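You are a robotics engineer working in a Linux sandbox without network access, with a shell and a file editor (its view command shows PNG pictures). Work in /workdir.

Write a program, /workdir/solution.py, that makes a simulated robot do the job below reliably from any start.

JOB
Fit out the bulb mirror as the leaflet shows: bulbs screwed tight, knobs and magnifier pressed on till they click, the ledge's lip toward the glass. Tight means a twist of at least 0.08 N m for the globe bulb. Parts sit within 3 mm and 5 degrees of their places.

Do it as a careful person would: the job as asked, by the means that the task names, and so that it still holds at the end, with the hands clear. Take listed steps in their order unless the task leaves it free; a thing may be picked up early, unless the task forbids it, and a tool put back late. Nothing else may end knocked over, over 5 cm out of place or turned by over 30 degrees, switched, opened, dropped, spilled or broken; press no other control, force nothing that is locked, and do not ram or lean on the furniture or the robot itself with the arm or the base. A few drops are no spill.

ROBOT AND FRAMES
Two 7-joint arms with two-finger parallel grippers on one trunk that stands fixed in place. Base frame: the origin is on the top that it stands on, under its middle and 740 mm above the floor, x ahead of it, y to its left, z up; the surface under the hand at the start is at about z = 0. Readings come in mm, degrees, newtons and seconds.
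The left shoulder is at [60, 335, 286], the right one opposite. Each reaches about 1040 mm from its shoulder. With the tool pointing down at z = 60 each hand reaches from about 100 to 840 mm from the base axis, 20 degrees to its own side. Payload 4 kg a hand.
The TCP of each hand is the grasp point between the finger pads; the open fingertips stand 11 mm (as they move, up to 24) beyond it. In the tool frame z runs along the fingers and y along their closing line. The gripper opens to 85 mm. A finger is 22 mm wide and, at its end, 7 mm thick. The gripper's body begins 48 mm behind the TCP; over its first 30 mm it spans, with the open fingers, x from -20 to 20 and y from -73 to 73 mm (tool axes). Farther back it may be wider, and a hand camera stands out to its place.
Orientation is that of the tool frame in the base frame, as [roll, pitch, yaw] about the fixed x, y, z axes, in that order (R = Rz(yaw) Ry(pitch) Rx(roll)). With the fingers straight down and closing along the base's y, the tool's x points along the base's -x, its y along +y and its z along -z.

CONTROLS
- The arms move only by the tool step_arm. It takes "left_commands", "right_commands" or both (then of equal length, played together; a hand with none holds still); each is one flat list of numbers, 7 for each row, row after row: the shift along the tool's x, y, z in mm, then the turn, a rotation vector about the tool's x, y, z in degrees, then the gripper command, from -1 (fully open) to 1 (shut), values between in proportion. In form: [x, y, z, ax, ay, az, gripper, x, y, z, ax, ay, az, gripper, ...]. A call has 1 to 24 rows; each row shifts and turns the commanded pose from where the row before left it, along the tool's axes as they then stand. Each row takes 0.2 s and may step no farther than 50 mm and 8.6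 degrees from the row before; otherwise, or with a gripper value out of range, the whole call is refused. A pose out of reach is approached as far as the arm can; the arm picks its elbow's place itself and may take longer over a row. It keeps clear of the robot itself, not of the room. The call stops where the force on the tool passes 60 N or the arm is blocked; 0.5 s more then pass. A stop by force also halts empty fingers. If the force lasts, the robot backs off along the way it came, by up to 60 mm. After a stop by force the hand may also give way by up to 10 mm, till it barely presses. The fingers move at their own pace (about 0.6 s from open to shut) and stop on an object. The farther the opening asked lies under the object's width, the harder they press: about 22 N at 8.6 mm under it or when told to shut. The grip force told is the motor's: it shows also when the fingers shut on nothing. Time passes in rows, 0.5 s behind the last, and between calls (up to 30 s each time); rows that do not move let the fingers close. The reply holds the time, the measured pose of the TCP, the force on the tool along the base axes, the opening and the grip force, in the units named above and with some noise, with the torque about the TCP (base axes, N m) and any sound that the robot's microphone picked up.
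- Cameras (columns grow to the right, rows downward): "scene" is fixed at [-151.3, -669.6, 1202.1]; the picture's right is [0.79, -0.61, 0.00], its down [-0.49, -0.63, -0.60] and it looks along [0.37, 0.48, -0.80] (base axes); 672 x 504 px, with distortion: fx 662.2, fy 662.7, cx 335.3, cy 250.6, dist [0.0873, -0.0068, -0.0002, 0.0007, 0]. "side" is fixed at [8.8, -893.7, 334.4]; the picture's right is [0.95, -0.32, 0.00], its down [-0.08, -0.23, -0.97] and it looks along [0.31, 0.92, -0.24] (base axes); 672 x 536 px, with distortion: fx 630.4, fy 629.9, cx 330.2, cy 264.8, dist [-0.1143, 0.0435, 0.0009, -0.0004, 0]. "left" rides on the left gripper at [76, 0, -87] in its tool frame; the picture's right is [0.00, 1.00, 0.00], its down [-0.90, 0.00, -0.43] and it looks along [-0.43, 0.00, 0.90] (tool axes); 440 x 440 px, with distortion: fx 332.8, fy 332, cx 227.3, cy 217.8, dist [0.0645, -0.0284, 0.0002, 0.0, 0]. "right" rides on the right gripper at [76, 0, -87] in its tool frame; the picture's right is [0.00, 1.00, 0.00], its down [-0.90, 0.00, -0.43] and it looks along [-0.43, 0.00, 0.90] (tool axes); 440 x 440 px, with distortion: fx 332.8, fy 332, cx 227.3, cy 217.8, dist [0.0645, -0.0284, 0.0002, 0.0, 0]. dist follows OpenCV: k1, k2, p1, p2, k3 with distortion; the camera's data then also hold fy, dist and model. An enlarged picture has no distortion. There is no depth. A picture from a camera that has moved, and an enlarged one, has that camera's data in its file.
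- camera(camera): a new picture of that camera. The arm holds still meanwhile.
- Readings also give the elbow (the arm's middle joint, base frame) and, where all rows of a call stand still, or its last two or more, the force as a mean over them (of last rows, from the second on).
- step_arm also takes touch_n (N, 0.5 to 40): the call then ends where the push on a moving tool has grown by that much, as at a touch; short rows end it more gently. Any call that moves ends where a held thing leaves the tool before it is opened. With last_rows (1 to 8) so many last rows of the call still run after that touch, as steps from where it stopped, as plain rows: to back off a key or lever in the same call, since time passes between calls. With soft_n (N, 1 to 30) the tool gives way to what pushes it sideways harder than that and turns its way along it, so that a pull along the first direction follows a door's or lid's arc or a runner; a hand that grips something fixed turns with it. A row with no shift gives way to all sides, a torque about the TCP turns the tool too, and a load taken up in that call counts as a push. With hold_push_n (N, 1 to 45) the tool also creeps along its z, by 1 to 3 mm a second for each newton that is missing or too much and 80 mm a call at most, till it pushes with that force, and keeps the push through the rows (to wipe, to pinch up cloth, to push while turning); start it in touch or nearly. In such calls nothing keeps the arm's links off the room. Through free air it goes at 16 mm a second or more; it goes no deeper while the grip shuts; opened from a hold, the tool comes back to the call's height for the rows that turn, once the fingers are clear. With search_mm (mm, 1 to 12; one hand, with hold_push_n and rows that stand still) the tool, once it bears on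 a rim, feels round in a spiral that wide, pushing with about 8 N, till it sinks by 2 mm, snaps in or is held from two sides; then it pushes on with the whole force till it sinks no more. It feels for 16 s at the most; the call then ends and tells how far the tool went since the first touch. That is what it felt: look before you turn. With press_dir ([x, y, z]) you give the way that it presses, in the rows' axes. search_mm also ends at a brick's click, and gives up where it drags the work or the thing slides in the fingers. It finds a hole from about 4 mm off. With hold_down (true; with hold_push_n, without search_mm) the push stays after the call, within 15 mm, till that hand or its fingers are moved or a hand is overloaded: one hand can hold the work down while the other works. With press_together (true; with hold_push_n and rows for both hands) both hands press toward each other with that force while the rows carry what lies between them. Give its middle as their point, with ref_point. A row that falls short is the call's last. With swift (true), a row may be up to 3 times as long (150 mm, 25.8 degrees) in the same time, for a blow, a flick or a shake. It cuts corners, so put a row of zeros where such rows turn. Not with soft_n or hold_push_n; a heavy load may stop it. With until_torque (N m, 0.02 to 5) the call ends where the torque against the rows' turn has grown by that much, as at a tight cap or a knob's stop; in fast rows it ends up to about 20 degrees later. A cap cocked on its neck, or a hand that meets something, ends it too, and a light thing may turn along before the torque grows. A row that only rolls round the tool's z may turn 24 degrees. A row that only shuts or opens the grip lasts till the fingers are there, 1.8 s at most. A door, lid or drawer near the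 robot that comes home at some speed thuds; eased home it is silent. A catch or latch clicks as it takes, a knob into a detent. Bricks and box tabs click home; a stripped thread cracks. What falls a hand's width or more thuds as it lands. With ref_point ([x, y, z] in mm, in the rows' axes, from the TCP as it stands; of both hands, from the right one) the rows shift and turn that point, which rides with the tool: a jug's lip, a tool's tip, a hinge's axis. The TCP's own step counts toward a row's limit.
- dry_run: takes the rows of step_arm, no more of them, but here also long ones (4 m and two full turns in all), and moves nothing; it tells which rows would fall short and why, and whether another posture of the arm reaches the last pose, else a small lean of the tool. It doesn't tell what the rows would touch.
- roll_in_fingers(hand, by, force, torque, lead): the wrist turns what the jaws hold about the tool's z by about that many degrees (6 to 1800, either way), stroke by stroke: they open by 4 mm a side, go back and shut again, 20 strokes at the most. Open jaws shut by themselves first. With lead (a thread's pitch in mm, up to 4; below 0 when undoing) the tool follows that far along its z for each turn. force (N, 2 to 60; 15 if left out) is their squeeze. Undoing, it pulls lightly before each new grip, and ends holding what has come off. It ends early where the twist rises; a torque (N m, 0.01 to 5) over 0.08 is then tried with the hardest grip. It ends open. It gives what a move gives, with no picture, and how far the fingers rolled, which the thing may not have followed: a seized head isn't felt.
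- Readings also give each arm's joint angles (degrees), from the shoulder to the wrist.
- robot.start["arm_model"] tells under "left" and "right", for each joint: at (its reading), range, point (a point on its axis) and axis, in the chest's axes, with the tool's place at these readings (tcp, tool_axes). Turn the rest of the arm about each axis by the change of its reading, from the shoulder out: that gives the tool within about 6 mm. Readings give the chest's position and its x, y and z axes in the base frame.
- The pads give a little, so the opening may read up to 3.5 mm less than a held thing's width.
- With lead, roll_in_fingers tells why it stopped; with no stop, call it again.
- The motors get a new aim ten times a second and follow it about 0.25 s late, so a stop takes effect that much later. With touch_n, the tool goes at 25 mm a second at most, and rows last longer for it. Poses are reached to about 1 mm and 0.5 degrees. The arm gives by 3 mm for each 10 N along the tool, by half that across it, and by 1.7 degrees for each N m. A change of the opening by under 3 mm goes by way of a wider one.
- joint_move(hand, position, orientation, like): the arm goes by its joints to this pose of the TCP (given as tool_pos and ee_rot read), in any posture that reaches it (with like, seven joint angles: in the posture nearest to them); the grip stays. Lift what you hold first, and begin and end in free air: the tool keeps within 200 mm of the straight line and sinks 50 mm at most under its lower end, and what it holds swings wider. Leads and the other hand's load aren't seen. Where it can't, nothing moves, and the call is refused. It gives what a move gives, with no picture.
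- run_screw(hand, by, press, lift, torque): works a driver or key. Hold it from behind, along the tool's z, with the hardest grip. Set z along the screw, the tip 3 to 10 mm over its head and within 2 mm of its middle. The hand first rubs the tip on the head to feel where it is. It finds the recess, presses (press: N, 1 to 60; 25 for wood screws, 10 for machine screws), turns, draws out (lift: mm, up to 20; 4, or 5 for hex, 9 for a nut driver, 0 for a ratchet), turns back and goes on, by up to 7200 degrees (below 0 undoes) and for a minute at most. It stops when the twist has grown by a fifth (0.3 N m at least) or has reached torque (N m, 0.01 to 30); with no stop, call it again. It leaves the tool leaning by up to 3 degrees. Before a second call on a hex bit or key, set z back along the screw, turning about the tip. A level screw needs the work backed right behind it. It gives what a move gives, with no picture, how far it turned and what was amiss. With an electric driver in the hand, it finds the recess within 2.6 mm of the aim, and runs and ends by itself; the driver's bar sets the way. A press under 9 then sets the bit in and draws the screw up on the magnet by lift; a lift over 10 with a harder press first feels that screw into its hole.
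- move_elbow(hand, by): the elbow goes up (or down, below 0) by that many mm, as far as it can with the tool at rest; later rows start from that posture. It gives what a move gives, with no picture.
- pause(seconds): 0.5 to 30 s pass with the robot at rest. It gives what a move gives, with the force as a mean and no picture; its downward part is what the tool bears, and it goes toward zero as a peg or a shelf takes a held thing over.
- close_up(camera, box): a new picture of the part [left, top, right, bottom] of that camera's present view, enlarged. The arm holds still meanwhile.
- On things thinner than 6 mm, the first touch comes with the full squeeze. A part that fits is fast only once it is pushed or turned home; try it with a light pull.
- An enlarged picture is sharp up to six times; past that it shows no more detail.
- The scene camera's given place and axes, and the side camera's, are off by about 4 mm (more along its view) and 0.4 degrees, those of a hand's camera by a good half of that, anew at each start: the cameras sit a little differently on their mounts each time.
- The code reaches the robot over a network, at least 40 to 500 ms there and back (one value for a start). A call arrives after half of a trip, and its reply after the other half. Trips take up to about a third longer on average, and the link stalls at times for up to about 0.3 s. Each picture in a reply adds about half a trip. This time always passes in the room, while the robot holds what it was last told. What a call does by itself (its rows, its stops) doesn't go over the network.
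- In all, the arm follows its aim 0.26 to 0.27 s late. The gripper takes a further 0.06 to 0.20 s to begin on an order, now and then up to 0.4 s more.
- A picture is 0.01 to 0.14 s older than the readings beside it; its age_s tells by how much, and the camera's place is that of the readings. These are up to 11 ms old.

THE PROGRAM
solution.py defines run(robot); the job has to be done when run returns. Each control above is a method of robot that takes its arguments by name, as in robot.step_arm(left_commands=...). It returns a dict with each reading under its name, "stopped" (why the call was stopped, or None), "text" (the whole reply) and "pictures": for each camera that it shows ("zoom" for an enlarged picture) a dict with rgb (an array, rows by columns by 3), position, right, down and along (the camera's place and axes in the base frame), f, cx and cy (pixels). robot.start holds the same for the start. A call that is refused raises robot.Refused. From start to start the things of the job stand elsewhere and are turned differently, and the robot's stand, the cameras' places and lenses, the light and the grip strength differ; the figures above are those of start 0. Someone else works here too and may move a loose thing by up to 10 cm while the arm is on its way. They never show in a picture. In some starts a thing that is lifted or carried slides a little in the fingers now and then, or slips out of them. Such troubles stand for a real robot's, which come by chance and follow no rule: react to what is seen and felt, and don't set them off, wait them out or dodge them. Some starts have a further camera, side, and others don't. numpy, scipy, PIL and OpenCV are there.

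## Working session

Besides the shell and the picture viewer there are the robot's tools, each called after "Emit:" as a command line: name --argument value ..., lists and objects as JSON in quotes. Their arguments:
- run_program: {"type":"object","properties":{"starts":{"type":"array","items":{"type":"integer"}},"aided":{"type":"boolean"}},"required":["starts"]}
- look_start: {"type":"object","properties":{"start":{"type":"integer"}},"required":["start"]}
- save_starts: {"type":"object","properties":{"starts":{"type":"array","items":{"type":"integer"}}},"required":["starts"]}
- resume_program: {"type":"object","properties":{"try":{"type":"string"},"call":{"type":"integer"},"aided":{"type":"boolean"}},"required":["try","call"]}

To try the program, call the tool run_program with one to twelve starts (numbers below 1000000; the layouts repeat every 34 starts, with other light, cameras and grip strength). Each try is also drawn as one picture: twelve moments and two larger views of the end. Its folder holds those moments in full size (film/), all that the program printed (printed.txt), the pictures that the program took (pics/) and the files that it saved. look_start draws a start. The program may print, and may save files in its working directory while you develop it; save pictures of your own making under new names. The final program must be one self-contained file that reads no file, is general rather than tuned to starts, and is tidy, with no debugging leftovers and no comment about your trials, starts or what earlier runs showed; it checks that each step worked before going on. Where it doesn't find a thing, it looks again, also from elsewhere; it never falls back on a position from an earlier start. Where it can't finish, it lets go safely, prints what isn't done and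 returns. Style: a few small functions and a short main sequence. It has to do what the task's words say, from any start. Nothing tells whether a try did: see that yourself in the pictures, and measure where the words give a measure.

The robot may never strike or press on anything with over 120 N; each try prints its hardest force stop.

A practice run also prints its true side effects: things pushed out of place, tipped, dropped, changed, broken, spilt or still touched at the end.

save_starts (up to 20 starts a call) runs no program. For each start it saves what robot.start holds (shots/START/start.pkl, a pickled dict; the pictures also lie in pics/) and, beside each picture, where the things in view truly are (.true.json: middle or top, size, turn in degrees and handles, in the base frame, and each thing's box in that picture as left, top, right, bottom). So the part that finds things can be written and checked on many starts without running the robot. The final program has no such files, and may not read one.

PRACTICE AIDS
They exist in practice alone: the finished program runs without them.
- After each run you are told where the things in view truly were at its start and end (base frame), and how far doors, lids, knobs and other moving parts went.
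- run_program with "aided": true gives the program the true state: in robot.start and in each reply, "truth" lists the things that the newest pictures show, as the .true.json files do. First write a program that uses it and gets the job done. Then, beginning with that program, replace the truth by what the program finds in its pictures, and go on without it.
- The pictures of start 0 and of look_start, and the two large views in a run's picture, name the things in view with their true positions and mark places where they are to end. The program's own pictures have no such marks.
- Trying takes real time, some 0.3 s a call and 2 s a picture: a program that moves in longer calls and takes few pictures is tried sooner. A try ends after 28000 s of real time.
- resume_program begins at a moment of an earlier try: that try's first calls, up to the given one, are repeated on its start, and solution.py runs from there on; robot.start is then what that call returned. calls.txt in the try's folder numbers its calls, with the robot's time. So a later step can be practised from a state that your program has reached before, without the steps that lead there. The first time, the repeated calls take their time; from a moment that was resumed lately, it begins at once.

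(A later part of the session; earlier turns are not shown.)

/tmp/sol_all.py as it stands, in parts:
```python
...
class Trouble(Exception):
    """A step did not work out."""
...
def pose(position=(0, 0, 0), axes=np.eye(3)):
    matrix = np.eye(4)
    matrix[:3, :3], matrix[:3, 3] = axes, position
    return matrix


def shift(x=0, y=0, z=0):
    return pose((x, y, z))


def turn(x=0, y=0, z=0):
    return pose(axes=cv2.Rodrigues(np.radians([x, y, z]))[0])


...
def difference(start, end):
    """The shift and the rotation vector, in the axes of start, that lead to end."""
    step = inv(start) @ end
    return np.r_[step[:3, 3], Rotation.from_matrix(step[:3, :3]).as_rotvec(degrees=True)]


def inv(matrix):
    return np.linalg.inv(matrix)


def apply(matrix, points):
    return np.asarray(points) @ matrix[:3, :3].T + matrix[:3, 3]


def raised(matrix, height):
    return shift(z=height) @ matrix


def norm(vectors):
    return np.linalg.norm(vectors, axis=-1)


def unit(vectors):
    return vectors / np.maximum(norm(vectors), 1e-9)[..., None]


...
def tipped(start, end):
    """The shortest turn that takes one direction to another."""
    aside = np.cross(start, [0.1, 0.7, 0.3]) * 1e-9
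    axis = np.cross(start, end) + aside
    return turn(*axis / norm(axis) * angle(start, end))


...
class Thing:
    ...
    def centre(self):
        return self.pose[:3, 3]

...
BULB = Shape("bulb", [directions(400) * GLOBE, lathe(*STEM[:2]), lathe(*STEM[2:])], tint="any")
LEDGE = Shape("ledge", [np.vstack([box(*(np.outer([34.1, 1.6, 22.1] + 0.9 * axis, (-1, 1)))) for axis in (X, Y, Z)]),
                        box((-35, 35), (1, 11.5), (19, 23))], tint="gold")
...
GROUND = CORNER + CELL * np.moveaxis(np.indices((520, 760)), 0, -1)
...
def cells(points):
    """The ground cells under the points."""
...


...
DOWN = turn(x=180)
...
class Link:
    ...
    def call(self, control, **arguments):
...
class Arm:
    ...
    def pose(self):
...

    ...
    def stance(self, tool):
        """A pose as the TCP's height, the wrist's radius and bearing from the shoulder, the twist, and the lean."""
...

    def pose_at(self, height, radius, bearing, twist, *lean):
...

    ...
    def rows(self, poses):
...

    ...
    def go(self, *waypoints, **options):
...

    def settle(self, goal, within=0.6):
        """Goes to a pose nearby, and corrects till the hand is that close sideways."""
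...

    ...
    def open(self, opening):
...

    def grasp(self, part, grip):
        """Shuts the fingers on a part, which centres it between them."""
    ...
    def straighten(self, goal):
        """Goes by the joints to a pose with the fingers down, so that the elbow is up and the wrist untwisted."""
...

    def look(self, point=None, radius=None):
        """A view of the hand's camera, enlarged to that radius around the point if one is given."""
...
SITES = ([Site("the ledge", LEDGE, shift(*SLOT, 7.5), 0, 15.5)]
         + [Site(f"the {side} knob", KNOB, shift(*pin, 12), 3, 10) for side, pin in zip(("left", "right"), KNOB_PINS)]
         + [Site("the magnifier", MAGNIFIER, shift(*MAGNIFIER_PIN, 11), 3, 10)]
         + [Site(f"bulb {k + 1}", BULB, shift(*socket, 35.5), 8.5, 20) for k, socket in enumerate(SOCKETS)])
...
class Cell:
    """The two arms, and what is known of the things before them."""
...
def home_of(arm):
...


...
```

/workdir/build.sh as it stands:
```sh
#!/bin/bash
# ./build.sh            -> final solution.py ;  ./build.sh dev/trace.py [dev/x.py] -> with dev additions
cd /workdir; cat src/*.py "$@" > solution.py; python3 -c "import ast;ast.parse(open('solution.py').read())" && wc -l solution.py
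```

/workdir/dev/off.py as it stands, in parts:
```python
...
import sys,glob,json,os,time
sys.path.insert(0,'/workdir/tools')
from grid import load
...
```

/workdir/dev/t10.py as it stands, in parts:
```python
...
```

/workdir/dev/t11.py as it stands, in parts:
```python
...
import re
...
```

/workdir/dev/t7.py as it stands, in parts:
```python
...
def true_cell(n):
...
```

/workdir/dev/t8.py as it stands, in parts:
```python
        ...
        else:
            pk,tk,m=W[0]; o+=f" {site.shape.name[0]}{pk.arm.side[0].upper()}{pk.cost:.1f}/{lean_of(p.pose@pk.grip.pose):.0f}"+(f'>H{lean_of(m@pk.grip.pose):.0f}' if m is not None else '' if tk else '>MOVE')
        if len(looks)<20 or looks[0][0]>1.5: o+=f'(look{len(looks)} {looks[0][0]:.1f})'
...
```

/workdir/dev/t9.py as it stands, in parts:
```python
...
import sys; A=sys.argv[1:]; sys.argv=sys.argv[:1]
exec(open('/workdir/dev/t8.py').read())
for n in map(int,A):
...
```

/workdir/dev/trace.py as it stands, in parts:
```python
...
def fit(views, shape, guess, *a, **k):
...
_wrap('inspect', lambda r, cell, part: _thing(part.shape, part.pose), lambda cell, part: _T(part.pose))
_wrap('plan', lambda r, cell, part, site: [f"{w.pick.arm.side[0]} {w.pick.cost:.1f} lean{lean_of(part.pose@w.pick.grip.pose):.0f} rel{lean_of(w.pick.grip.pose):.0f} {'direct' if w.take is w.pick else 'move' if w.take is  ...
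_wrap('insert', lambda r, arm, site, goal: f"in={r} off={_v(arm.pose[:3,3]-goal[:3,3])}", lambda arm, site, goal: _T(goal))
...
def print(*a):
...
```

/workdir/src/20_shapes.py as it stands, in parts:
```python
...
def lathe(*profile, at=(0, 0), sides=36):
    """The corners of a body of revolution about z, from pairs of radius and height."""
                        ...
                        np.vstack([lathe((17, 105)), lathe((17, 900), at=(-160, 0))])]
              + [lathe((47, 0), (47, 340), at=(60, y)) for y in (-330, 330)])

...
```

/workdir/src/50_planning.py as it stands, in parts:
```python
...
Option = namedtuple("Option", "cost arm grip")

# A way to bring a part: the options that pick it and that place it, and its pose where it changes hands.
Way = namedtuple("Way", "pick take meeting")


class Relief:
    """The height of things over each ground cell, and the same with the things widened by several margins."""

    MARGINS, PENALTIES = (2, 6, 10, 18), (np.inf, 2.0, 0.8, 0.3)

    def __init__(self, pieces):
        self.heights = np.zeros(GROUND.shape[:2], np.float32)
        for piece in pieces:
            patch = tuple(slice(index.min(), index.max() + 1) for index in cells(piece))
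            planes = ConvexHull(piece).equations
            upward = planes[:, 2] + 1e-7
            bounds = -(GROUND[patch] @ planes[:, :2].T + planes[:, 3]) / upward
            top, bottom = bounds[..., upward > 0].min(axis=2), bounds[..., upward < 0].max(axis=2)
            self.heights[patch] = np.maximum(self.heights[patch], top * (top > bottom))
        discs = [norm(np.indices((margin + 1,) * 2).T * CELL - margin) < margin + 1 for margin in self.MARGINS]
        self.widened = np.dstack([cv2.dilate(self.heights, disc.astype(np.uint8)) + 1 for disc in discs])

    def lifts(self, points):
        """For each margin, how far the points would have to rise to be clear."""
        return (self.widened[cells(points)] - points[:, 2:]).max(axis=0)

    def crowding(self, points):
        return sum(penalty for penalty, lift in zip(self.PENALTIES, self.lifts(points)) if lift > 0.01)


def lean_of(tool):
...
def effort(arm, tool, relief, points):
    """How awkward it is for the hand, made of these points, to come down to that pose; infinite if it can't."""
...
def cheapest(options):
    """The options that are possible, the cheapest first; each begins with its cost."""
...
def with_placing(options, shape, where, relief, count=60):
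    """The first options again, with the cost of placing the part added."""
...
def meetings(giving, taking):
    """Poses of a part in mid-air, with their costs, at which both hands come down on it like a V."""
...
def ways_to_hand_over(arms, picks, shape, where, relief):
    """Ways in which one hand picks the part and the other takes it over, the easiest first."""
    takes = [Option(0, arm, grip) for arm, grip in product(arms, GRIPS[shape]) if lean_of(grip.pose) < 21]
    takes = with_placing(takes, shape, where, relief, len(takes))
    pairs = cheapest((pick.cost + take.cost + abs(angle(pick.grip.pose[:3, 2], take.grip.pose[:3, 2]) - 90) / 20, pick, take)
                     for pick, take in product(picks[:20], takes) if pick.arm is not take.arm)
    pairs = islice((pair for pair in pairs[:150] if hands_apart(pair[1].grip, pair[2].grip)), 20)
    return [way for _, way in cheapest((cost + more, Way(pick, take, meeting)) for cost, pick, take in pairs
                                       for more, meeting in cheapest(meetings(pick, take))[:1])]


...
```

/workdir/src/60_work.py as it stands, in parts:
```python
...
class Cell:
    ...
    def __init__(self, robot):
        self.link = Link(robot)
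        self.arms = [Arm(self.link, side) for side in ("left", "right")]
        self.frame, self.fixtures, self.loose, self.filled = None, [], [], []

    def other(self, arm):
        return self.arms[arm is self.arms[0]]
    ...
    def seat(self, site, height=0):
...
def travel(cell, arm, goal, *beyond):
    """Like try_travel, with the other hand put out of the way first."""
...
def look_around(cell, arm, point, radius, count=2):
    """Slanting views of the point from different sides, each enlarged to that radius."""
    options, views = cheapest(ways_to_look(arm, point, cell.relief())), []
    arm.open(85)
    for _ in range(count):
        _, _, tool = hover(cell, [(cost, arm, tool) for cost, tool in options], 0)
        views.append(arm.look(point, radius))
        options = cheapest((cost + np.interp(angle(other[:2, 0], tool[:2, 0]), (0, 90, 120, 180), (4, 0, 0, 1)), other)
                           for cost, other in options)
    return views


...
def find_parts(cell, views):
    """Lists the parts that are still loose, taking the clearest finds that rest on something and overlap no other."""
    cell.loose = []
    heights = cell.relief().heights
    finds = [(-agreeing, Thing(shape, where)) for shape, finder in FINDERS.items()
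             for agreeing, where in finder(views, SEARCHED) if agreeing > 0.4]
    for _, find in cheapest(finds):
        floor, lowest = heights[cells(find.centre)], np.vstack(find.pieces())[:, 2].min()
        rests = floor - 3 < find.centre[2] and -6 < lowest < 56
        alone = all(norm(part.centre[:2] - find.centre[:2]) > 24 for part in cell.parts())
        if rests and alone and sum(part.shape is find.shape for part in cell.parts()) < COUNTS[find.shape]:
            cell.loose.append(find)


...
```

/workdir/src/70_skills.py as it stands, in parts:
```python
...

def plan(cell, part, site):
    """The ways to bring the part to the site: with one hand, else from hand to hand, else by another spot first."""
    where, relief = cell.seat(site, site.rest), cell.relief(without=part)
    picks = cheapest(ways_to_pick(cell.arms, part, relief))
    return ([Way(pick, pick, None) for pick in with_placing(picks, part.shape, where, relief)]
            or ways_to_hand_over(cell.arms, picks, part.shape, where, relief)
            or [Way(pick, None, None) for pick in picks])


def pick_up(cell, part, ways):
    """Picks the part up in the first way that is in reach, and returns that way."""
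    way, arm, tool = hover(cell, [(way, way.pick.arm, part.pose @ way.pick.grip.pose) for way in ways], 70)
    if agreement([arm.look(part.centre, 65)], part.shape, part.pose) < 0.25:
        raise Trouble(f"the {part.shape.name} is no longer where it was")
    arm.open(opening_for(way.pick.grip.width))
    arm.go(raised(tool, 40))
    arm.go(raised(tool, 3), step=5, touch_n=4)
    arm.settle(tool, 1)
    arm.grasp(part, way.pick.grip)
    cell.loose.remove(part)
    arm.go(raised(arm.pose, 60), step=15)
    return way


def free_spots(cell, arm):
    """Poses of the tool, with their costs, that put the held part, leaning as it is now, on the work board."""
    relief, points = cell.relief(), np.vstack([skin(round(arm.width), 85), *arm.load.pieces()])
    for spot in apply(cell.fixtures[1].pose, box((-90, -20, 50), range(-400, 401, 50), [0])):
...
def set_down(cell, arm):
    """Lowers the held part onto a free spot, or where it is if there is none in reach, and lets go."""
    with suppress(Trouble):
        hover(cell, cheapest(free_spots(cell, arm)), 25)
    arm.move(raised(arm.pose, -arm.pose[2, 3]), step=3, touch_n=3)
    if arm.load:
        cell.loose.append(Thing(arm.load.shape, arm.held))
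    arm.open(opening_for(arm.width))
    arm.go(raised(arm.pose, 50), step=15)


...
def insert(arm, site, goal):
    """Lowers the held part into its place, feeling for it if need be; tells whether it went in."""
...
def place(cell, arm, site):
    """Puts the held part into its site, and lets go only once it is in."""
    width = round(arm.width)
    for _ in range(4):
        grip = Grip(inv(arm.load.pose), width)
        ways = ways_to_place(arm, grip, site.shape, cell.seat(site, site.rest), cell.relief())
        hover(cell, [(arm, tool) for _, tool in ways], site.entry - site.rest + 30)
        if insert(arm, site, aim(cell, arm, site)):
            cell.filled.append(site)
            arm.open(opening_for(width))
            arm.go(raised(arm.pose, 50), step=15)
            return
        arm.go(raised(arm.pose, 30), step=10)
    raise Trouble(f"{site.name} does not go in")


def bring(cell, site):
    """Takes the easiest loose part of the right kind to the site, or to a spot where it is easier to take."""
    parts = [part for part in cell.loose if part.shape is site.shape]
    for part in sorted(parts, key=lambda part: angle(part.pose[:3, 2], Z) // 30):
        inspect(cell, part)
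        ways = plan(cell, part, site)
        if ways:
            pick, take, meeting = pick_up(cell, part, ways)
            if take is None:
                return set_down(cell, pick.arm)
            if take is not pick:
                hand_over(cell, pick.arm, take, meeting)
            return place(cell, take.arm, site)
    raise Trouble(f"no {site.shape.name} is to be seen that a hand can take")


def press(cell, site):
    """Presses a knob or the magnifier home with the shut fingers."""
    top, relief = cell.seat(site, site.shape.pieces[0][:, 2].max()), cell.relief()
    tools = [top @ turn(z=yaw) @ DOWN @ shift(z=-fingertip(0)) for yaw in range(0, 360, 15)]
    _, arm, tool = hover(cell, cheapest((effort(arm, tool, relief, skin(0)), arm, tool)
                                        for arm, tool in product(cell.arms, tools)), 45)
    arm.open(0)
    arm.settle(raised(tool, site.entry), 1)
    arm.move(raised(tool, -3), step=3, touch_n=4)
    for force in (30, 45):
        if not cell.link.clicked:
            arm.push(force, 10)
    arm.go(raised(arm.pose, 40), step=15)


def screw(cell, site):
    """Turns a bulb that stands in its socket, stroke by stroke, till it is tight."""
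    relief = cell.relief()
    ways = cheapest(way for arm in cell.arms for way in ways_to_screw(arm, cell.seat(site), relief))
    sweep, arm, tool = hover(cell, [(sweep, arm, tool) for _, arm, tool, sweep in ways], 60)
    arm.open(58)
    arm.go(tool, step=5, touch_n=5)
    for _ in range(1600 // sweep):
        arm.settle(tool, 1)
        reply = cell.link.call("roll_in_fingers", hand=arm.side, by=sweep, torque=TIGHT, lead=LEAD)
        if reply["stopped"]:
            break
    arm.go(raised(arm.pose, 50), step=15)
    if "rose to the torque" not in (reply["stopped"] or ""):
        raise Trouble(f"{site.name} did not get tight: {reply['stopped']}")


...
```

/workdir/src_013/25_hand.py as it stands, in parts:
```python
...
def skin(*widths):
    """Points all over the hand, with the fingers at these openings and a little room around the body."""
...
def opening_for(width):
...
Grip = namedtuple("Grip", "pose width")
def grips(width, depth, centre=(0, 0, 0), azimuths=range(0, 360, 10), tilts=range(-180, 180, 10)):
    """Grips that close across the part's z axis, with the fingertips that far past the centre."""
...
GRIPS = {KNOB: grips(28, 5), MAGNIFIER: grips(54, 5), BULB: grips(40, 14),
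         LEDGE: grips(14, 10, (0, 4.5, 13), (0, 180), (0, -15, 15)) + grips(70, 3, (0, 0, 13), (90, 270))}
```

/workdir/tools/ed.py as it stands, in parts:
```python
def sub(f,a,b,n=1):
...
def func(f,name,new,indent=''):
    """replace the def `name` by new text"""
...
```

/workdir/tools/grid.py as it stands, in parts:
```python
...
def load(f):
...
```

```bash
cd /workdir; cat > /tmp/e.py <<'E'
import sys; sys.path.insert(0,'/workdir/tools')
from ed import *
F='src/50_planning.py'
sub(F,'''# A way to bring a part: the options that pick it and that place it, and its pose where it changes hands.
Way = namedtuple("Way", "pick take meeting")
''','''# A way to bring a part: the options that pick it and that place it, and its pose where it changes hands.
Way = namedtuple("Way", "cost pick take meeting")

LOW = 40  # what is lower than this may rise by as much again under the trunk's overhanging top
''')
sub(F,'''    """The height of things over each ground cell, and the same with the things widened by several margins."""
''','''    """The height of things over each ground cell, without and with what overhangs, and widened by several margins."""
''')
sub(F,'''        self.heights = np.zeros(GROUND.shape[:2], np.float32)
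''','''        self.heights = np.zeros((2, *GROUND.shape[:2]), np.float32)
''')
sub(F,'''            self.heights[patch] = np.maximum(self.heights[patch], top * (top > bottom))
''','''            for heights in self.heights[int(piece[:, 2].min() > 2 * LOW):]:
                heights[patch] = np.maximum(heights[patch], top * (top > bottom))
''')
sub(F,'''        self.widened = np.dstack([cv2.dilate(self.heights, disc.astype(np.uint8)) + 1 for disc in discs])
''','''        self.widened = np.array([np.dstack([cv2.dilate(heights, disc.astype(np.uint8)) + 1 for disc in discs])
                                 for heights in self.heights])
''')
sub(F,'''        return (self.widened[cells(points)] - points[:, 2:]).max(axis=0)''','''        return (self.widened[(1 * (points[:, 2] > LOW), *cells(points))] - points[:, 2:]).max(axis=0)''')
func(F,'ways_to_pick','''
def way_in(part):
    """Shifts of a grip on the part that lead down to it; near the trunk they come in from the side."""
    aside = shift(*50 * unit(part.centre[:2]) * (norm(part.centre[:2]) < 140))
    return raised(aside, 70), raised(aside, LOW), shift(z=LOW)


def ways_to_pick(arms, part, relief):
    """Grips on a resting part, each lifted as far as it takes to keep the fingers off what is under them."""
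    above = way_in(part)[0]
    for grip in GRIPS[part.shape]:
        tool, points = part.pose @ grip.pose, skin(grip.width, opening_for(grip.width))
        if lean_of(tool) < 56 and abs(tool[2, 1]) < 0.45:
            lift = max(relief.lifts(apply(tool, points))[0], 0)
            if lift < 7.5:
                tool = raised(tool, lift)
                extra = 0.2 * lift + 4 * abs(tool[2, 1]) + relief.crowding(apply(above @ tool, points))
                lifted = Grip(inv(part.pose) @ tool, grip.width)
                yield from (Option(extra + effort(arm, tool, relief, points), arm, lifted) for arm in arms)
''')
sub(F,'''    return [way for _, way in cheapest((cost + more, Way(pick, take, meeting)) for cost, pick, take in pairs
                                       for more, meeting in cheapest(meetings(pick, take))[:1])]''',
'''    return [Way(cost + more + 2, pick, take, meeting) for cost, pick, take in pairs
            for more, meeting in cheapest(meetings(pick, take))[:1]]''')
sub(F,'''takes it over, the easiest first."""''','''takes it over."""''')
F='src/25_hand.py'
sub(F,'''+ grips(70, 3, (0, 0, 13), (90, 270))}''','''+ grips(70, 3, (0, 0, 13), (90, 270))
         + [Grip(turn(y=90) @ grip.pose, 46) for grip in grips(46, 3, azimuths=(90, 270))]}''')
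F='src/60_work.py'
sub(F,'''        self.frame, self.fixtures, self.loose, self.filled = None, [], [], []
''','''        self.frame, self.fixtures, self.loose, self.filled = None, [], [], []
        self.last_put, self.picked_at = None, []
''')
func(F,'hover','''
def alike(tool, others):
    """How many of the other poses are nearly the same."""
    return sum(norm(difference(tool, other)) < 22 for other in others)


def hover(cell, options, *shifts):
    """Of options that end with an arm and a tool pose, returns the first that can be reached by way of these shifts
    of its pose, and goes to the first of them."""
    tried = {arm: [] for arm in cell.arms}
    for option in options:
        arm, tool = option[-2:]
        if len(tried[arm]) < 10 and not alike(tool, tried[arm]):
            if travel(cell, arm, *[step @ tool for step in shifts], tool):
                return option
            tried[arm].append(tool)
    raise Trouble("no hand can get there")
''')
sub(F,'for cost, tool in options], 0)','for cost, tool in options])')
sub(F,'cell.relief().heights\n','cell.relief().heights[0]\n')
F='src/70_skills.py'
func(F,'plan','''
def plan(cell, part, site):
    """The ways to bring the part to the site: with one hand, from hand to hand, or by way of a better spot."""
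    where, relief = cell.seat(site, site.rest), cell.relief(without=part)
    picks = cheapest(pick._replace(cost=pick.cost + alike(part.pose @ pick.grip.pose, cell.picked_at))
                     for pick in ways_to_pick(cell.arms, part, relief))
    ways = [Way(pick.cost, pick, pick, None) for pick in with_placing(picks, part.shape, where, relief)]
    if not ways or ways[0].cost > 4:
        ways += ways_to_hand_over(cell.arms, picks, part.shape, where, relief)
    detour = 30 if part is cell.last_put else 7
    return cheapest(ways + [Way(pick.cost + detour, pick, None, None) for pick in picks])
''')
func(F,'pick_up','''
def pick_up(cell, part, ways):
    """Picks the part up in the first way that is in reach, and returns that way."""
    shifts = way_in(part)
    way, arm, tool = hover(cell, [(way, way.pick.arm, part.pose @ way.pick.grip.pose) for way in ways], *shifts)
    where, agreeing = fit([arm.look(part.centre, 65)], part.shape, part.pose, sigma=(3, 3, 1, 2, 2, 2))
    if agreeing < 0.25 or norm(where[:3, 3] - part.centre) > 6:
        raise Trouble(f"the {part.shape.name} is no longer where it was")
    cell.picked_at.append(tool)
    arm.open(opening_for(way.pick.grip.width))
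    arm.go(*[step @ tool for step in shifts[1:]])
    arm.go(raised(tool, 3), step=5, touch_n=4)
    arm.settle(tool, 1)
    arm.grasp(part, way.pick.grip)
    cell.loose.remove(part)
    arm.go(*[step @ arm.pose for step in shifts[::-1]], step=15)
    return way
''')
sub(F,'hover(cell, cheapest(free_spots(cell, arm)), 25)','hover(cell, cheapest(free_spots(cell, arm)), shift(z=25))')
sub(F,'''        cell.loose.append(Thing(arm.load.shape, arm.held))
''','''        cell.last_put = Thing(arm.load.shape, arm.held)
        cell.loose.append(cell.last_put)
''')
sub(F,'for _, tool in ways], site.entry - site.rest + 30)','for _, tool in ways], shift(z=site.entry - site.rest + 30))')
sub(F,'pick, take, meeting = pick_up(','_, pick, take, meeting = pick_up(')
sub(F,'product(cell.arms, tools)), 45)','product(cell.arms, tools)), shift(z=45))')
sub(F,'in ways], 60)','in ways], shift(z=60))')
sub('dev/t8.py','pk,tk,m=W[0]; o+=f" {site.shape.name[0]}{pk.arm.side[0].upper()}{pk.cost:.1f}','co,pk,tk,m=W[0]; o+=f" {site.shape.name[0]}{pk.arm.side[0].upper()}{co:.1f}')
sub('dev/trace.py','{w.pick.cost:.1f}','{w.cost:.1f} w{w.pick.grip.width}')
E
python3 /tmp/e.py; grep -n "< inspect" runs/014_start29/log.txt runs/014_start5/log.txt runs/014_start3/log.txt runs/014_start0/log.txt| cut -c1-170; grep -n "< plan" runs/014_start29/log.txt runs/014_start5/log.txt | cut -c1-170
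```

```text
runs/014_start29/log.txt:89:< inspect cpu 3.1 ledge [186.8,-285.0,7.6]z[0.38,-0.93,0.04] T87.8 true [187.0, -286.0, 12.0] yaw 23.0 T87 err [-0.8,1.0,0.1]
runs/014_start29/log.txt:175:< inspect cpu 3.2 ledge [186.8,-284.9,7.6]z[0.38,-0.93,0.04] T87.9 true [187.0, -286.0, 12.0] yaw 23.0 T87 err [-0.8,1.0,0.0]
runs/014_start29/log.txt:260:< inspect cpu 2.9 ledge [186.7,-285.0,7.4]z[0.38,-0.93,0.04] T87.9 true [187.0, -286.0, 12.0] yaw 23.0 T87 err [-0.8,1.0,-0.1]
runs/014_start29/log.txt:346:< inspect cpu 2.9 ledge [186.7,-284.7,7.8]z[0.38,-0.93,0.04] T87.9 true [187.0, -286.0, 12.0] yaw 23.0 T87 err [-0.9,1.3,0.3]
runs/014_start29/log.txt:468:< inspect cpu 2.7 ledge [186.8,-285.0,7.4]z[0.38,-0.93,0.03] T88.0 true [187.0, -286.0, 12.0] yaw 23.0 T87 err [-0.8,0.9,-0.2]
runs/014_start5/log.txt:90:< inspect cpu 2.8 ledge [140.4,-210.9,8.5]z[-0.83,0.53,-0.14] T98.0 true [140.0, -211.0, 12.0] yaw -122.0 T98 err [-0.3,0.1,0.9]
runs/014_start5/log.txt:163:< inspect cpu 2.0 knob [293.9,-276.7,17.1]z[0.00,0.00,1.00] T0.1 true [294.0, -277.0, 16.0] yaw 78.0 T0 err [-0.1,0.3,1.1]
runs/014_start5/log.txt:221:< inspect cpu 2.3 knob [556.0,-344.9,11.0]z[-0.01,0.01,1.00] T1.0 true [556.0, -346.0, 10.0] yaw 159.0 T0 err [-0.0,1.1,1.0]
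runs/014_start5/log.txt:274:< inspect cpu 2.1 magnifier [336.9,-188.5,16.6]z[-0.00,-0.01,1.00] T0.7 true [337.0, -189.0, 15.0] yaw 63.0 T0 err [-0.1,0.5,1.6]
runs/014_start5/log.txt:328:< inspect cpu 2.1 bulb [440.1,345.0,58.7]z[-0.00,0.02,1.00] T0.9 true [440.0, 344.0, 41.0] yaw -138.0 T0 err [0.2,0.7,1.7]
runs/014_start5/log.txt:381:< inspect cpu 2.5 bulb [251.1,397.7,58.4]z[0.00,0.01,1.00] T0.8 true [251.0, 397.0, 41.0] yaw -116.0 T0 err [0.1,0.5,1.4]
runs/014_start5/log.txt:431:< inspect cpu 2.5 bulb [326.9,429.8,58.2]z[0.01,-0.00,1.00] T0.6 true [327.0, 429.0, 41.0] yaw -162.0 T0 err [-0.2,0.8,1.2]
runs/014_start5/log.txt:477:< inspect cpu 2.5 bulb [478.9,255.9,58.6]z[-0.02,-0.01,1.00] T1.0 true [479.0, 255.0, 41.0] yaw 93.0 T0 err [0.2,1.0,1.6]
runs/014_start5/log.txt:525:< inspect cpu 3.2 bulb [132.0,266.7,52.5]z[0.01,-0.01,1.00] T1.0 true [132.0, 266.0, 35.0] yaw -58.0 T0 err [-0.2,0.9,1.5]
runs/014_start5/log.txt:647:< inspect cpu 1.6 bulb [128.8,234.7,21.0]z[-0.92,-0.09,-0.39] T112.8 true [144.0, 235.0, 25.0] yaw 75.0 T112 err [-0.5,1.1,2.2]
runs/014_start5/log.txt:752:< inspect cpu 2.1 bulb [128.9,234.8,20.8]z[-0.92,-0.09,-0.39] T112.8 true [144.0, 235.0, 25.0] yaw 75.0 T112 err [-0.4,1.2,2.0]
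runs/014_start3/log.txt:80:< inspect cpu 3.4 ledge [207.9,-447.4,8.3]z[0.94,0.33,-0.01] T90.3 true [208.0, -448.0, 13.0] yaw 109.0 T90 err [-0.1,0.7,-0.2]
runs/014_start3/log.txt:164:< inspect cpu 3.8 ledge [208.1,-447.3,8.2]z[0.94,0.33,-0.01] T90.3 true [208.0, -448.0, 13.0] yaw 109.0 T90 err [0.1,0.7,-0.3]
runs/014_start3/log.txt:249:< inspect cpu 3.6 ledge [208.0,-447.3,7.7]z[0.94,0.33,-0.01] T90.3 true [208.0, -448.0, 13.0] yaw 109.0 T90 err [-0.0,0.8,-0.8]
runs/014_start3/log.txt:335:< inspect cpu 3.9 ledge [208.0,-447.3,7.6]z[0.94,0.33,-0.00] T90.1 true [208.0, -448.0, 13.0] yaw 109.0 T90 err [0.0,0.7,-0.9]
runs/014_start3/log.txt:420:< inspect cpu 3.3 ledge [207.8,-447.7,8.3]z[0.94,0.33,-0.00] T90.2 true [208.0, -448.0, 13.0] yaw 109.0 T90 err [-0.1,0.4,-0.2]
runs/014_start0/log.txt:83:< inspect cpu 3.6 ledge [402.1,-296.8,13.7]z[-0.93,0.32,0.19] T79.2 true [402.0, -296.0, 9.0] yaw 71.0 T78 err [-0.7,-0.5,0.3]
runs/014_start0/log.txt:177:< inspect cpu 3.9 ledge [402.3,-296.8,14.2]z[-0.93,0.33,0.18] T79.5 true [402.0, -296.0, 9.0] yaw 71.0 T78 err [-0.5,-0.5,0.8]
runs/014_start0/log.txt:255:< inspect cpu 1.7 knob [348.7,-434.5,17.5]z[0.00,0.01,1.00] T0.5 true [349.0, -433.0, 16.0] yaw -90.0 T0 err [-0.3,-1.5,1.5]
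runs/014_start0/log.txt:284:< inspect cpu 1.8 knob [343.9,-295.3,17.5]z[-0.00,-0.00,1.00] T0.2 true [344.0, -294.0, 16.0] yaw -110.0 T0 err [-0.1,-1.3,1.5]
runs/014_start0/log.txt:339:< inspect cpu 1.9 knob [400.3,-432.6,17.5]z[-0.00,-0.01,1.00] T0.4 true [400.0, -432.0, 16.0] yaw 180.0 T0 err [0.3,-0.6,1.5]
runs/014_start0/log.txt:398:< inspect cpu 1.9 magnifier [262.5,-360.2,16.7]z[-0.01,-0.00,1.00] T0.5 true [263.0, -359.0, 15.0] yaw -34.0 T0 err [-0.5,-1.2,1.7]
runs/014_start0/log.txt:462:< inspect cpu 2.9 bulb [363.2,138.4,58.8]z[0.01,-0.01,1.00] T0.8 true [364.0, 140.0, 41.0] yaw 34.0 T0 err [-0.9,-1.4,1.8]
runs/014_start0/log.txt:505:< inspect cpu 2.9 bulb [348.7,359.5,58.7]z[0.01,-0.01,1.00] T0.9 true [349.0, 361.0, 41.0] yaw -129.0 T0 err [-0.5,-1.3,1.7]
runs/014_start0/log.txt:552:< inspect cpu 2.3 bulb [279.7,345.5,58.8]z[0.01,-0.01,1.00] T0.8 true [280.0, 347.0, 41.0] yaw -169.0 T0 err [-0.5,-1.3,1.8]
runs/014_start0/log.txt:593:< inspect cpu 2.4 bulb [494.5,196.9,58.8]z[-0.00,-0.00,1.00] T0.3 true [495.0, 197.0, 41.0] yaw -168.0 T0 err [-0.5,-0.0,1.8]
runs/014_start0/log.txt:636:< inspect cpu 2.2 bulb [239.1,123.8,59.1]z[-0.00,-0.01,1.00] T0.7 true [240.0, 125.0, 41.0] yaw -134.0 T0 err [-0.8,-1.0,2.1]
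runs/014_start0/log.txt:688:< inspect cpu 2.9 bulb [477.9,378.6,58.9]z[0.01,0.01,1.00] T0.6 true [478.0, 379.0, 41.0] yaw -36.0 T0 err [-0.2,-0.5,1.9]
runs/014_start29/log.txt:91:< plan cpu 0.3 []
runs/014_start29/log.txt:177:< plan cpu 0.2 []
runs/014_start29/log.txt:262:< plan cpu 0.2 []
runs/014_start29/log.txt:348:< plan cpu 1.0 ['l 7.1 lean23 rel110 hand', 'l 7.1 lean23 rel110 hand']
runs/014_start29/log.txt:470:< plan cpu 0.2 []
runs/014_start5/log.txt:92:< plan cpu 1.5 ['l 5.6 lean10 rel90 hand', 'l 5.8 lean10 rel90 hand']
runs/014_start5/log.txt:165:< plan cpu 2.9 ['l 4.9 lean0 rel0 direct', 'l 4.9 lean0 rel0 direct']
runs/014_start5/log.txt:223:< plan cpu 2.8 ['r 0.4 lean1 rel0 direct', 'r 0.4 lean1 rel0 direct']
runs/014_start5/log.txt:276:< plan cpu 3.0 ['r 3.7 lean1 rel0 direct', 'r 3.7 lean1 rel0 direct']
runs/014_start5/log.txt:330:< plan cpu 2.4 ['l 0.2 lean1 rel0 direct', 'l 0.2 lean1 rel0 direct']
runs/014_start5/log.txt:383:< plan cpu 2.6 ['l 2.0 lean10 rel10 direct', 'l 2.0 lean10 rel10 direct']
runs/014_start5/log.txt:433:< plan cpu 2.4 ['l 1.1 lean11 rel10 direct', 'l 1.1 lean11 rel10 direct']
runs/014_start5/log.txt:479:< plan cpu 2.5 ['l 0.1 lean1 rel0 direct', 'l 0.1 lean1 rel0 direct']
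runs/014_start5/log.txt:527:< plan cpu 2.3 ['r 2.9 lean21 rel20 direct', 'r 2.9 lean21 rel20 direct']
runs/014_start5/log.txt:649:< plan cpu 9.9 ['r 4.7 lean15 rel110 hand', 'r 4.7 lean15 rel110 hand']
runs/014_start5/log.txt:754:< plan cpu 10.0 ['r 4.7 lean14 rel110 hand', 'r 4.7 lean14 rel110 hand']
```

```bash
cd /workdir; cat > dev/t13.py <<'E'
exec(open('/workdir/dev/t11.py').read())
def ledge(p,z,up=1):
    z=unit(np.array(z,float)); y=unit(up*Z-z*z[2]*up); return Thing(LEDGE,pose(p,np.c_[np.cross(y,z),y,z]))
def bulb(p,z): return Thing(BULB,shift(*p)@tipped(Z,np.array(z,float)))
def other_gap(arm,tool):
    P=apply(tool,np.outer(np.linspace(-80,-310,6),Z)); return norm(P[:,:2]-arm.shoulder[:2]*[1,-1]).round()
def report(n,part,k,count=4):
    cell=true_cell(n); cell.filled=SITES[:k]; cell.loose=[part]; t=time.time()
    W=plan(cell,part,SITES[k]); print(n,part.shape.name,len(W),round(time.time()-t,1),'s'); seen=[]
    for w in W:
        T=part.pose@w.pick.grip.pose
        if alike(T,seen): continue
        seen.append(T)
        print(f"   {w.pick.arm.side[0]} {w.cost:.1f} (pick {w.pick.cost:.1f}) w{w.pick.grip.width} lean{lean_of(T):.0f} rel{lean_of(w.pick.grip.pose):.0f} {'direct' if w.take is w.pick else 'move' if w.take is None else 'hand'} z{T[:3,2].round(2)} x{T[:3,0].round(2)} gap{other_gap(w.pick.arm,T)}")
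        if len(seen)>=count: break
if sys.argv[0].endswith('t13.py'):
    report(29,ledge([186.8,-285,7.6],[.38,-.93,.04]),0)
    report(3,ledge([207.9,-447.4,8.3],[.94,.33,-.01]),0)
    report(0,ledge([402.1,-296.8,13.7],[-.93,.32,.19],-1),0)
    report(5,ledge([140.4,-210.9,8.5],[-.83,.53,-.14]),0)
    report(5,bulb([128.8,234.7,21],[-.92,-.09,-.39]),9)
    report(8,bulb([84.1,31.1,21],[.33,.85,.42]),9)
E
python3 dev/t13.py
```

```text
29 ledge 38 1.8 s
   l 5.3 (pick 2.2) w70 lean2 rel90 hand z[ 0.02 -0.04 -1.  ] x[ 0.38 -0.92  0.04] gap[137. 137. 136. 136. 136. 136.]
   l 11.2 (pick 4.2) w46 lean20 rel90 move z[-0.3  -0.16 -0.94] x[ 0.88  0.34 -0.34] gap[170. 186. 202. 217. 233. 249.]
   l 11.3 (pick 4.3) w46 lean20 rel90 move z[-0.3  -0.16 -0.94] x[-0.88 -0.34  0.34] gap[170. 186. 202. 217. 233. 249.]
   l 11.9 (pick 4.9) w70 lean32 rel120 move z[ 0.2  -0.49 -0.85] x[ 0.32 -0.78  0.53] gap[141. 149. 160. 174. 191. 209.]
3 ledge 11 0.7 s
   r 9.5 (pick 2.5) w46 lean20 rel90 move z[-0.12  0.32 -0.94] x[ 0.31 -0.89 -0.34] gap[829. 845. 860. 876. 892. 907.]
   r 9.7 (pick 2.7) w70 lean21 rel70 move z[-0.33 -0.12 -0.94] x[ 0.88  0.31 -0.35] gap[791. 789. 788. 788. 787. 787.]
   r 13.4 (pick 6.4) w70 lean21 rel70 move z[-0.33 -0.12 -0.94] x[-0.88 -0.31  0.35] gap[791. 789. 788. 788. 787. 787.]
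   r 13.9 (pick 6.9) w46 lean20 rel90 move z[-0.12  0.32 -0.94] x[-0.31  0.89  0.34] gap[829. 845. 860. 876. 892. 907.]
0 ledge 31 1.5 s
   r 9.5 (pick 4.8) w70 lean31 rel110 hand z[-0.49  0.17 -0.86] x[ 0.81 -0.28 -0.51] gap[745. 763. 781. 800. 819. 838.]
   r 12.5 (pick 5.5) w46 lean11 rel90 move z[-0.18  0.06 -0.98] x[ 0.33  0.95 -0.  ] gap[732. 739. 745. 752. 759. 766.]
   r 12.6 (pick 5.6) w46 lean11 rel90 move z[-0.18  0.06 -0.98] x[-0.33 -0.95  0.  ] gap[732. 739. 745. 752. 759. 766.]
   r 14.1 (pick 7.1) w46 lean32 rel90 move z[ 0.01  0.53 -0.85] x[-0.37 -0.79 -0.49] gap[764. 786. 807. 829. 851. 873.]
5 ledge 41 1.5 s
   l 4.7 (pick 2.0) w70 lean8 rel90 hand z[ 0.12 -0.08 -0.99] x[ 0.83 -0.53  0.14] gap[150. 151. 153. 154. 156. 159.]
   l 5.2 (pick 2.3) w70 lean8 rel90 hand z[ 0.12 -0.08 -0.99] x[-0.83  0.53 -0.14] gap[150. 151. 153. 154. 156. 159.]
   l 10.3 (pick 3.3) w46 lean22 rel90 move z[-0.07 -0.36 -0.93] x[-0.55 -0.77  0.34] gap[182. 198. 214. 231. 247. 264.]
   l 10.4 (pick 3.4) w46 lean13 rel90 move z[ 0.02 -0.22 -0.98] x[ 0.55  0.82 -0.17] gap[165. 174. 183. 192. 201. 210.]
5 bulb 57 12.3 s
   r 9.3 (pick 4.6) w40 lean16 rel120 hand z[-0.16  0.22 -0.96] x[ 0.97  0.23 -0.11] gap[145. 158. 170. 183. 195. 208.]
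   r 10.4 (pick 4.1) w40 lean27 rel140 hand z[-0.45 -0.09 -0.89] x[ 0.89  0.03 -0.45] gap[142. 156. 172. 188. 205. 223.]
   r 11.3 (pick 4.3) w40 lean37 rel150 move z[-0.6 -0.1 -0.8] x[-0.8  -0.01  0.6 ] gap[152. 173. 195. 219. 243. 268.]
   r 12.1 (pick 5.1) w40 lean16 rel120 move z[-0.16  0.22 -0.96] x[-0.97 -0.23  0.11] gap[145. 158. 170. 183. 195. 208.]
8 bulb 38 9.2 s
   r 8.6 (pick 8.6) w40 lean45 rel20 direct z[-0.26 -0.66 -0.7 ] x[ 0.24  0.66 -0.71] gap[250. 223. 198. 176. 157. 143.]
   r 8.9 (pick 8.9) w40 lean26 rel40 direct z[-0.06 -0.44 -0.9 ] x[-0.43 -0.8   0.42] gap[267. 247. 228. 209. 190. 171.]
   r 9.6 (pick 9.6) w40 lean26 rel40 direct z[-0.06 -0.44 -0.9 ] x[ 0.43  0.8  -0.42] gap[267. 247. 228. 209. 190. 171.]
   r 12.1 (pick 12.1) w40 lean45 rel20 direct z[-0.26 -0.66 -0.7 ] x[-0.24 -0.66  0.71] gap[250. 223. 198. 176. 157. 143.]
```

```bash
cd /workdir; cat > dev/e9.py <<'E'

def run(robot):
    import re, pickle
    cell = Cell(robot); out=[]; log=open('log.txt','w')
    for arm in cell.arms:
        arm.go(shift(-80, 60 * arm.sign, 90) @ arm.pose)
        arm.straighten(home_of(arm))
    L,R=cell.arms
    def probe(arm,name,c,az,z,yaw,lean,far,near):
        d=apply(turn(z=az),X); rot=turn(z=az)@turn(y=lean)@turn(z=yaw)@DOWN
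        at=lambda r: shift(*(np.r_[c,z]+r*d))@rot
        start,end=arm.stance(arm.pose),arm.stance(at(far))
        W=[arm.pose_at(*s) for s in np.linspace(start,end,5)[1:]]
        rs=np.arange(far-10,near-1,-10)
        txt=cell.link.call('dry_run',**arm.rows(W+[at(r) for r in rs]))['text']
        m=re.search(r'fall short: row (\d+).*?\(row \d+: (.*?); short by ([\d.]+)',txt)
        res=None if not m else (int(far-10*(int(m[1])-4)),m[2],float(m[3]))
        print(name,az,z,yaw,lean,res,file=log,flush=True); out.append((name,arm.side,c,az,z,yaw,lean,res))
    L.go(shift(330,0,250)@DOWN@turn(z=60))
    for az in (20,60):
      for z in (15,):
        for lean in (0,20):
            for yaw in range(0,360,45): probe(L,'column',(60,-335),az,z,yaw,lean,230,60)
    for az in (0,20,-30):
      for z,lean in ((25,0),(25,25),(25,45),(90,0),(90,20)):
        for yaw in range(0,360,45):
            if lean<30 or yaw%90==0: probe(L,'post',(0,0),-az,z,yaw,lean,210,50)
    pickle.dump(out,open('out.pkl','wb'))
E
./build.sh dev/e9.py
```

```text
1323 solution.py
```

Emit:
run_program --starts '[8]' --aided true

```text
start 8: the program ran to its end; ended at 55 s after 145 calls; force stops 0; side effects: none; picture: runs/015_start8/film.png
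truly, at the start (base frame, mm): bulb mirror frame middle [317.0, -89.0, 29.0], turned -172.0 degrees; phone ledge middle [276.0, -395.0, 13.0], turned 58.0 degrees; globe bulb middle [369.0, 302.0, 41.0], turned -98.0 degrees; globe bulb middle [314.0, 114.0, 41.0], turned -103.0 degrees; globe bulb middle [218.0, 209.0, 41.0], turned -160.0 degrees; globe bulb middle [251.0, 323.0, 41.0], turned -44.0 degrees; globe bulb middle [543.0, 155.0, 35.0], turned -36.0 degrees; globe bulb middle [81.0, 18.0, 16.0], turned -50.0 degrees; dimmer knob middle [214.0, -343.0, 16.0], turned -55.0 degrees; dimmer knob middle [421.0, -431.0, 16.0], turned 55.0 degrees; round magnifier middle [413.0, -341.0, 15.0], turned -91.0 degrees; bulb holder middle [363.0, 195.0, 17.0], turned -90.0 degrees; bulb mirror leaflet middle [643.0, -95.0, 133.0], turned -90.0 degrees; blue work board middle [363.0, -95.0, 8.0], turned -90.0 degrees; dressing table light button middle [738.0, -530.0, 363.0], slid to -0.0 (shut 0.0, open 3.0); ceiling light button middle [738.0, -590.0, 363.0], slid to -0.0 (shut 0.0, open 3.0)
truly, at the end (base frame, mm): bulb mirror frame middle [317.0, -89.0, 29.0], turned -172.0 degrees; phone ledge middle [276.0, -395.0, 13.0], turned 58.0 degrees; globe bulb middle [369.0, 302.0, 41.0], turned -98.0 degrees; globe bulb middle [314.0, 114.0, 41.0], turned -103.0 degrees; globe bulb middle [218.0, 209.0, 41.0], turned -160.0 degrees; globe bulb middle [251.0, 323.0, 41.0], turned -44.0 degrees; globe bulb middle [543.0, 155.0, 35.0], turned -36.0 degrees; globe bulb middle [81.0, 18.0, 16.0], turned -50.0 degrees; dimmer knob middle [214.0, -343.0, 16.0], turned -55.0 degrees; dimmer knob middle [421.0, -431.0, 16.0], turned 55.0 degrees; round magnifier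 middle [413.0, -341.0, 15.0], turned -91.0 degrees; blue work board middle [363.0, -95.0, 8.0], turned -90.0 degrees; bulb holder middle [363.0, 195.0, 17.0], turned -90.0 degrees; bulb mirror leaflet middle [643.0, -95.0, 133.0], turned -90.0 degrees
truly, parts that move: dressing table light button slides from 0 (shut) to 3 (open) mm: -0 at the start, -0 to -0 on the way, -0 at the end; ceiling light button slides from 0 (shut) to 3 (open) mm: -0 at the start, -0 to -0 on the way, -0 at the end
```

```bash
cd /workdir; python3 - <<'E'
import pickle,collections
o=pickle.load(open('runs/015_start8/out.pkl','rb')); D=collections.defaultdict(list); W=set()
for name,side,c,az,z,yaw,lean,res in o:
    D[name,az,z,lean].append('  -  ' if not res else f"{res[0]+res[2]:.0f}{res[1].split()[-1][:3]}"); 
    if res: W.add(res[1])
for k,v in D.items(): print(k,' '.join(f'{x:>7}' for x in v))
print(W)
E
```

```text
('column', 20, 15, 0)  118arm  117arm  135bod  137bod  156bod  136bod  135bod  117arm
('column', 20, 15, 20)   81bod   91bod  116bod   90bod  115bod   91bod  116bod   90bod
('column', 60, 15, 0)  117arm  104arm  134bod  136bod  156bod  138bod  134bod  114arm
('column', 60, 15, 20)   81bod   89bod  116bod   91bod  115bod   89bod  116bod   91bod
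('post', 0, 25, 0)   70bod   91bod  112bod   90bod  109bod   91bod  111bod   90bod
('post', 0, 25, 25)     -     90bod  106bod   90bod   54bod   90bod  106bod   90bod
('post', 0, 25, 45)     -     76bod     -     76bod
('post', 0, 90, 0)   54bod   65bod   90bod   64bod   93bod   65bod   90bod   64bod
('post', 0, 90, 20)     -     61bod   74bod     -       -     60bod   73bod   56bod
('post', -20, 25, 0)   70bod   90bod  110bod   90bod  109bod   90bod  111bod   90bod
('post', -20, 25, 25)     -     90bod  107bod   89bod   54bod   90bod  106bod   90bod
('post', -20, 25, 45)     -     76bod     -     76bod
('post', -20, 90, 0)   55bod   65bod   90bod   63bod   94bod   67bod   90bod   64bod
('post', -20, 90, 20)     -     57bod   79bod     -       -     57bod   78bod     -  
('post', 30, 25, 0)   71bod   91bod  111bod   91bod  110bod   91bod  111bod   91bod
('post', 30, 25, 25)     -     91bod  106bod   90bod   55bod   90bod  106bod   90bod
('post', 30, 25, 45)     -     77bod     -     76bod
('post', 30, 90, 0)   57bod   65bod   90bod   70bod   96bod   65bod   90bod   64bod
('post', 30, 90, 20)     -       -     81bod   54bod     -       -     80bod   54bod
{'the arm would meet the other arm', "the arm would meet the robot's body"}
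```

```bash
cd /workdir; cat > /tmp/e.py <<'E'
import sys; sys.path.insert(0,'/workdir/tools')
from ed import *
sub('src/20_shapes.py','lathe((47, 0), (47, 340), at=(60, y))','lathe((53, 0), (53, 700), at=(60, y))')
E
python3 /tmp/e.py; grep -c "> press" runs/014_*/log.txt; (OMP_NUM_THREADS=1 python3 dev/t8.py 1 6 10 13 14 20 21 > /tmp/t8a.txt 2>&1 &); OMP_NUM_THREADS=1 python3 dev/t8.py 24 26 27 28 23 9 15 > /tmp/t8b.txt 2>&1; sleep 15; cat /tmp/t8a.txt /tmp/t8b.txt
```

```text
runs/014_start0/log.txt:0
runs/014_start11/log.txt:0
runs/014_start27/log.txt:0
runs/014_start29/log.txt:0
runs/014_start3/log.txt:0
runs/014_start31/log.txt:0
runs/014_start5/log.txt:0
runs/014_start8/log.txt:0
1: lR7.9/0>H48 kL6.2/20 kL1.0/0 mR0.1/0 bR4.0/20 bL4.8/30(screw 90 1.4) bL0.3/0 bL0.3/0 bL4.7/41 bR7.3/11 80 s
6: lL5.2/0>H48 kL1.0/0 kL6.5/30 mR0.0/0 bL0.5/0 bR1.4/0 bL0.2/0 bL0.5/0 bL0.5/0 bL4.9/44 57 s
10: lR4.6/0>H45 kL1.8/10 kR0.4/0 mL1.0/0 bR1.9/0 bL2.2/20(screw 90 1.4) bL0.0/0 bL0.1/0 bL0.1/0 bL6.7/36>H57 43 s
13: lR4.3/0>H45 kL1.0/0 kR0.5/0 mR0.0/0 bR2.1/0 bL1.2/10 bL0.0/0 bL0.5/0 [b FAIL [530. 218.  25.]] bL5.4/3>H62 50 s
14: lL9.3/10>MOVE kR1.0/0 kR0.7/0 mL1.2/0 bR0.7/0 bR1.7/0 bR2.7/10 bL0.8/0(screw 20 3.4) bL0.4/0(screw 90 1.3) bL0.3/0(screw 90 1.3) 25 s
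20: lR3.4/0>H48 kL3.3/10 kL3.3/10 mR1.6/10 bR1.8/10(screw 90 1.2) bR1.6/0 bL1.6/10 bL0.2/0 bL0.1/0 bL0.2/0 34 s
24: lR5.2/0>H45 kL2.4/0 kR0.4/0 mR0.7/0 bR1.6/0 bR2.6/10 bL1.8/10 bR1.2/0 bL0.4/0 bR6.3/3 40 s
26: lL4.1/0>H45 kL2.3/10 kR0.7/0 mR0.3/0 bR2.1/10 bL0.9/0 bL0.6/0 bL0.1/0(screw 60 1.5) bL0.3/0 bR7.7/26(screw 90 1.3) 51 s
27: lL5.1/0>H45 kL3.1/20 kR0.5/0 mR1.5/10 bL1.1/10 bL1.1/10 bL0.1/0 bL0.3/0 bL0.3/0 bR7.2/25 49 s
28: lR5.4/10>H40 kL5.9/20 kR0.6/0 mR1.2/10 bR0.9/0 bR1.1/0 bL0.3/0 bL1.6/10 bL0.7/0 bL0.7/0 44 s
23: lR3.1/0>H48 kL2.5/10 kR1.3/10 mR0.5/0 bR0.6/0 bR0.6/0 bL1.6/10 bL0.3/0 bL0.1/0 bL0.5/0 33 s
9: lL5.3/0>H45 kR2.5/10 kR0.7/0 mR0.2/0 bR0.8/0(screw 60 1.2) bR2.1/10(screw 90 1.3) bL0.3/0 bL0.3/0 bL0.6/0 bR4.4/17>H48 39 s
15: lR5.6/10>H40 kR0.8/0 kR1.2/0 mR0.5/0 bR1.3/0 bL1.4/10 bL1.2/10 bL0.2/0 bL0.4/0 bL0.0/0 37 s
```

```bash
cd /workdir; grep -h "heard" runs/014_*/log.txt | sed 's/ r=\[[^]]*\]//; s/ J=\[[^]]*\]//; s/ M=\[[^]]*\]//' | cut -c1-220 | head -30; ./build.sh dev/trace.py
```

```text
    #295 624.7 r step_5 {'touch_n': 4} p=[170.1,-179.5,68.4] F=[-1.2,1.0,-3.0] w=27.6 ['heard: snap','stopped in row 5 (right hand): the force on the tool changed by as much as was asked; the commanded pose now l']
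    #344 715.5 r step_6 {'hold_push_n': 9,'search_mm': 4} p=[311.8,-211.5,71.0] F=[-0.1,-0.1,0.7] w=28.3 ['the right tool went since the first touch: [-0.2,0.4,-1.0]','heard: snap','stopped in row 6 (right hand): it sank
    #396 808.0 r step_4 {'touch_n': 4} p=[331.7,-39.1,66.2] F=[1.4,0.9,-3.6] w=52.8 ['heard: snap','stopped in row 4 (right hand): the force on the tool changed by as much as was asked; the commanded pose now l']
    #178 363.1 r step_6 {'hold_push_n': 10} p=[239.3,-105.8,71.3] F=[1.3,-1.3,9.6] w=27.9 ['heard: snap']
    #223 446.9 l step_6 {'hold_push_n': 10} p=[389.2,-87.0,70.8] F=[-1.0,-1.6,8.5] w=27.7 ['heard: snap']
    #263 518.9 r step_6 {'hold_push_n': 10} p=[348.1,82.7,67.0] F=[-3.6,-0.3,9.0] w=53.6 ['heard: snap']
    #278 589.9 l step_5 {'touch_n': 4} p=[256.1,127.1,71.3] F=[0.4,-0.9,-3.4] w=27.5 ['heard: snap','stopped in row 5 (left hand): the force on the tool changed by as much as was asked; the commanded pose now li']
    #434 910.2 l step_5 {'touch_n': 4} p=[254.7,-18.9,70.1] F=[1.5,-1.8,-1.3] w=27.8 ['heard: snap','stopped in row 5 (left hand): the force on the tool changed by as much as was asked; the commanded pose now li']
    #476 985.2 r step_6 {'hold_push_n': 10} p=[430.0,-1.9,66.1] F=[-2.6,-1.6,10.1] w=53.9 ['heard: snap']
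    #257 547.1 l step_6 {'hold_push_n': 10} p=[253.6,-19.6,70.8] F=[-3.1,4.1,11.7] w=27.5 ['heard: snap']
    #298 634.4 r step_5 {'touch_n': 4} p=[253.8,-170.2,70.7] F=[-1.0,0.6,-2.0] w=27.4 ['heard: snap','stopped in row 5 (right hand): the force on the tool changed by as much as was asked; the commanded pose now l']
    #342 721.1 r step_5 {'touch_n': 4} p=[427.3,-150.6,66.5] F=[0.1,-1.0,-1.9] w=53.5 ['heard: snap','stopped in row 5 (right hand): the force on the tool changed by as much as was asked; the commanded pose now l']
    #186 386.3 l step_5 {'touch_n': 4} p=[183.1,-90.8,70.7] F=[0.3,0.2,-0.5] w=27.8 ['heard: snap','stopped in row 5 (left hand): the force on the tool changed by as much as was asked; the commanded pose now li']
    #230 479.8 r step_6 {'hold_push_n': 10} p=[333.4,-84.1,71.4] F=[0.8,-0.6,9.3] w=27.4 ['heard: snap']
    #270 556.2 r step_6 {'hold_push_n': 10} p=[306.4,89.3,66.9] F=[-0.4,-1.2,7.8] w=53.7 ['heard: snap']
    #405 890.3 l step_5 {'touch_n': 4} p=[375.2,23.9,73.1] F=[-0.2,0.6,2.0] w=27.7 ['heard: snap']
    #450 987.5 r step_6 {'hold_push_n': 10} p=[226.3,2.5,69.6] F=[-3.7,-1.5,8.0] w=27.5 ['heard: snap']
    #676 1488.8 r step_6 {'hold_push_n': 10} p=[277.5,-164.4,65.3] F=[-2.1,3.0,7.4] w=54.5 ['heard: snap']
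1379 solution.py
```

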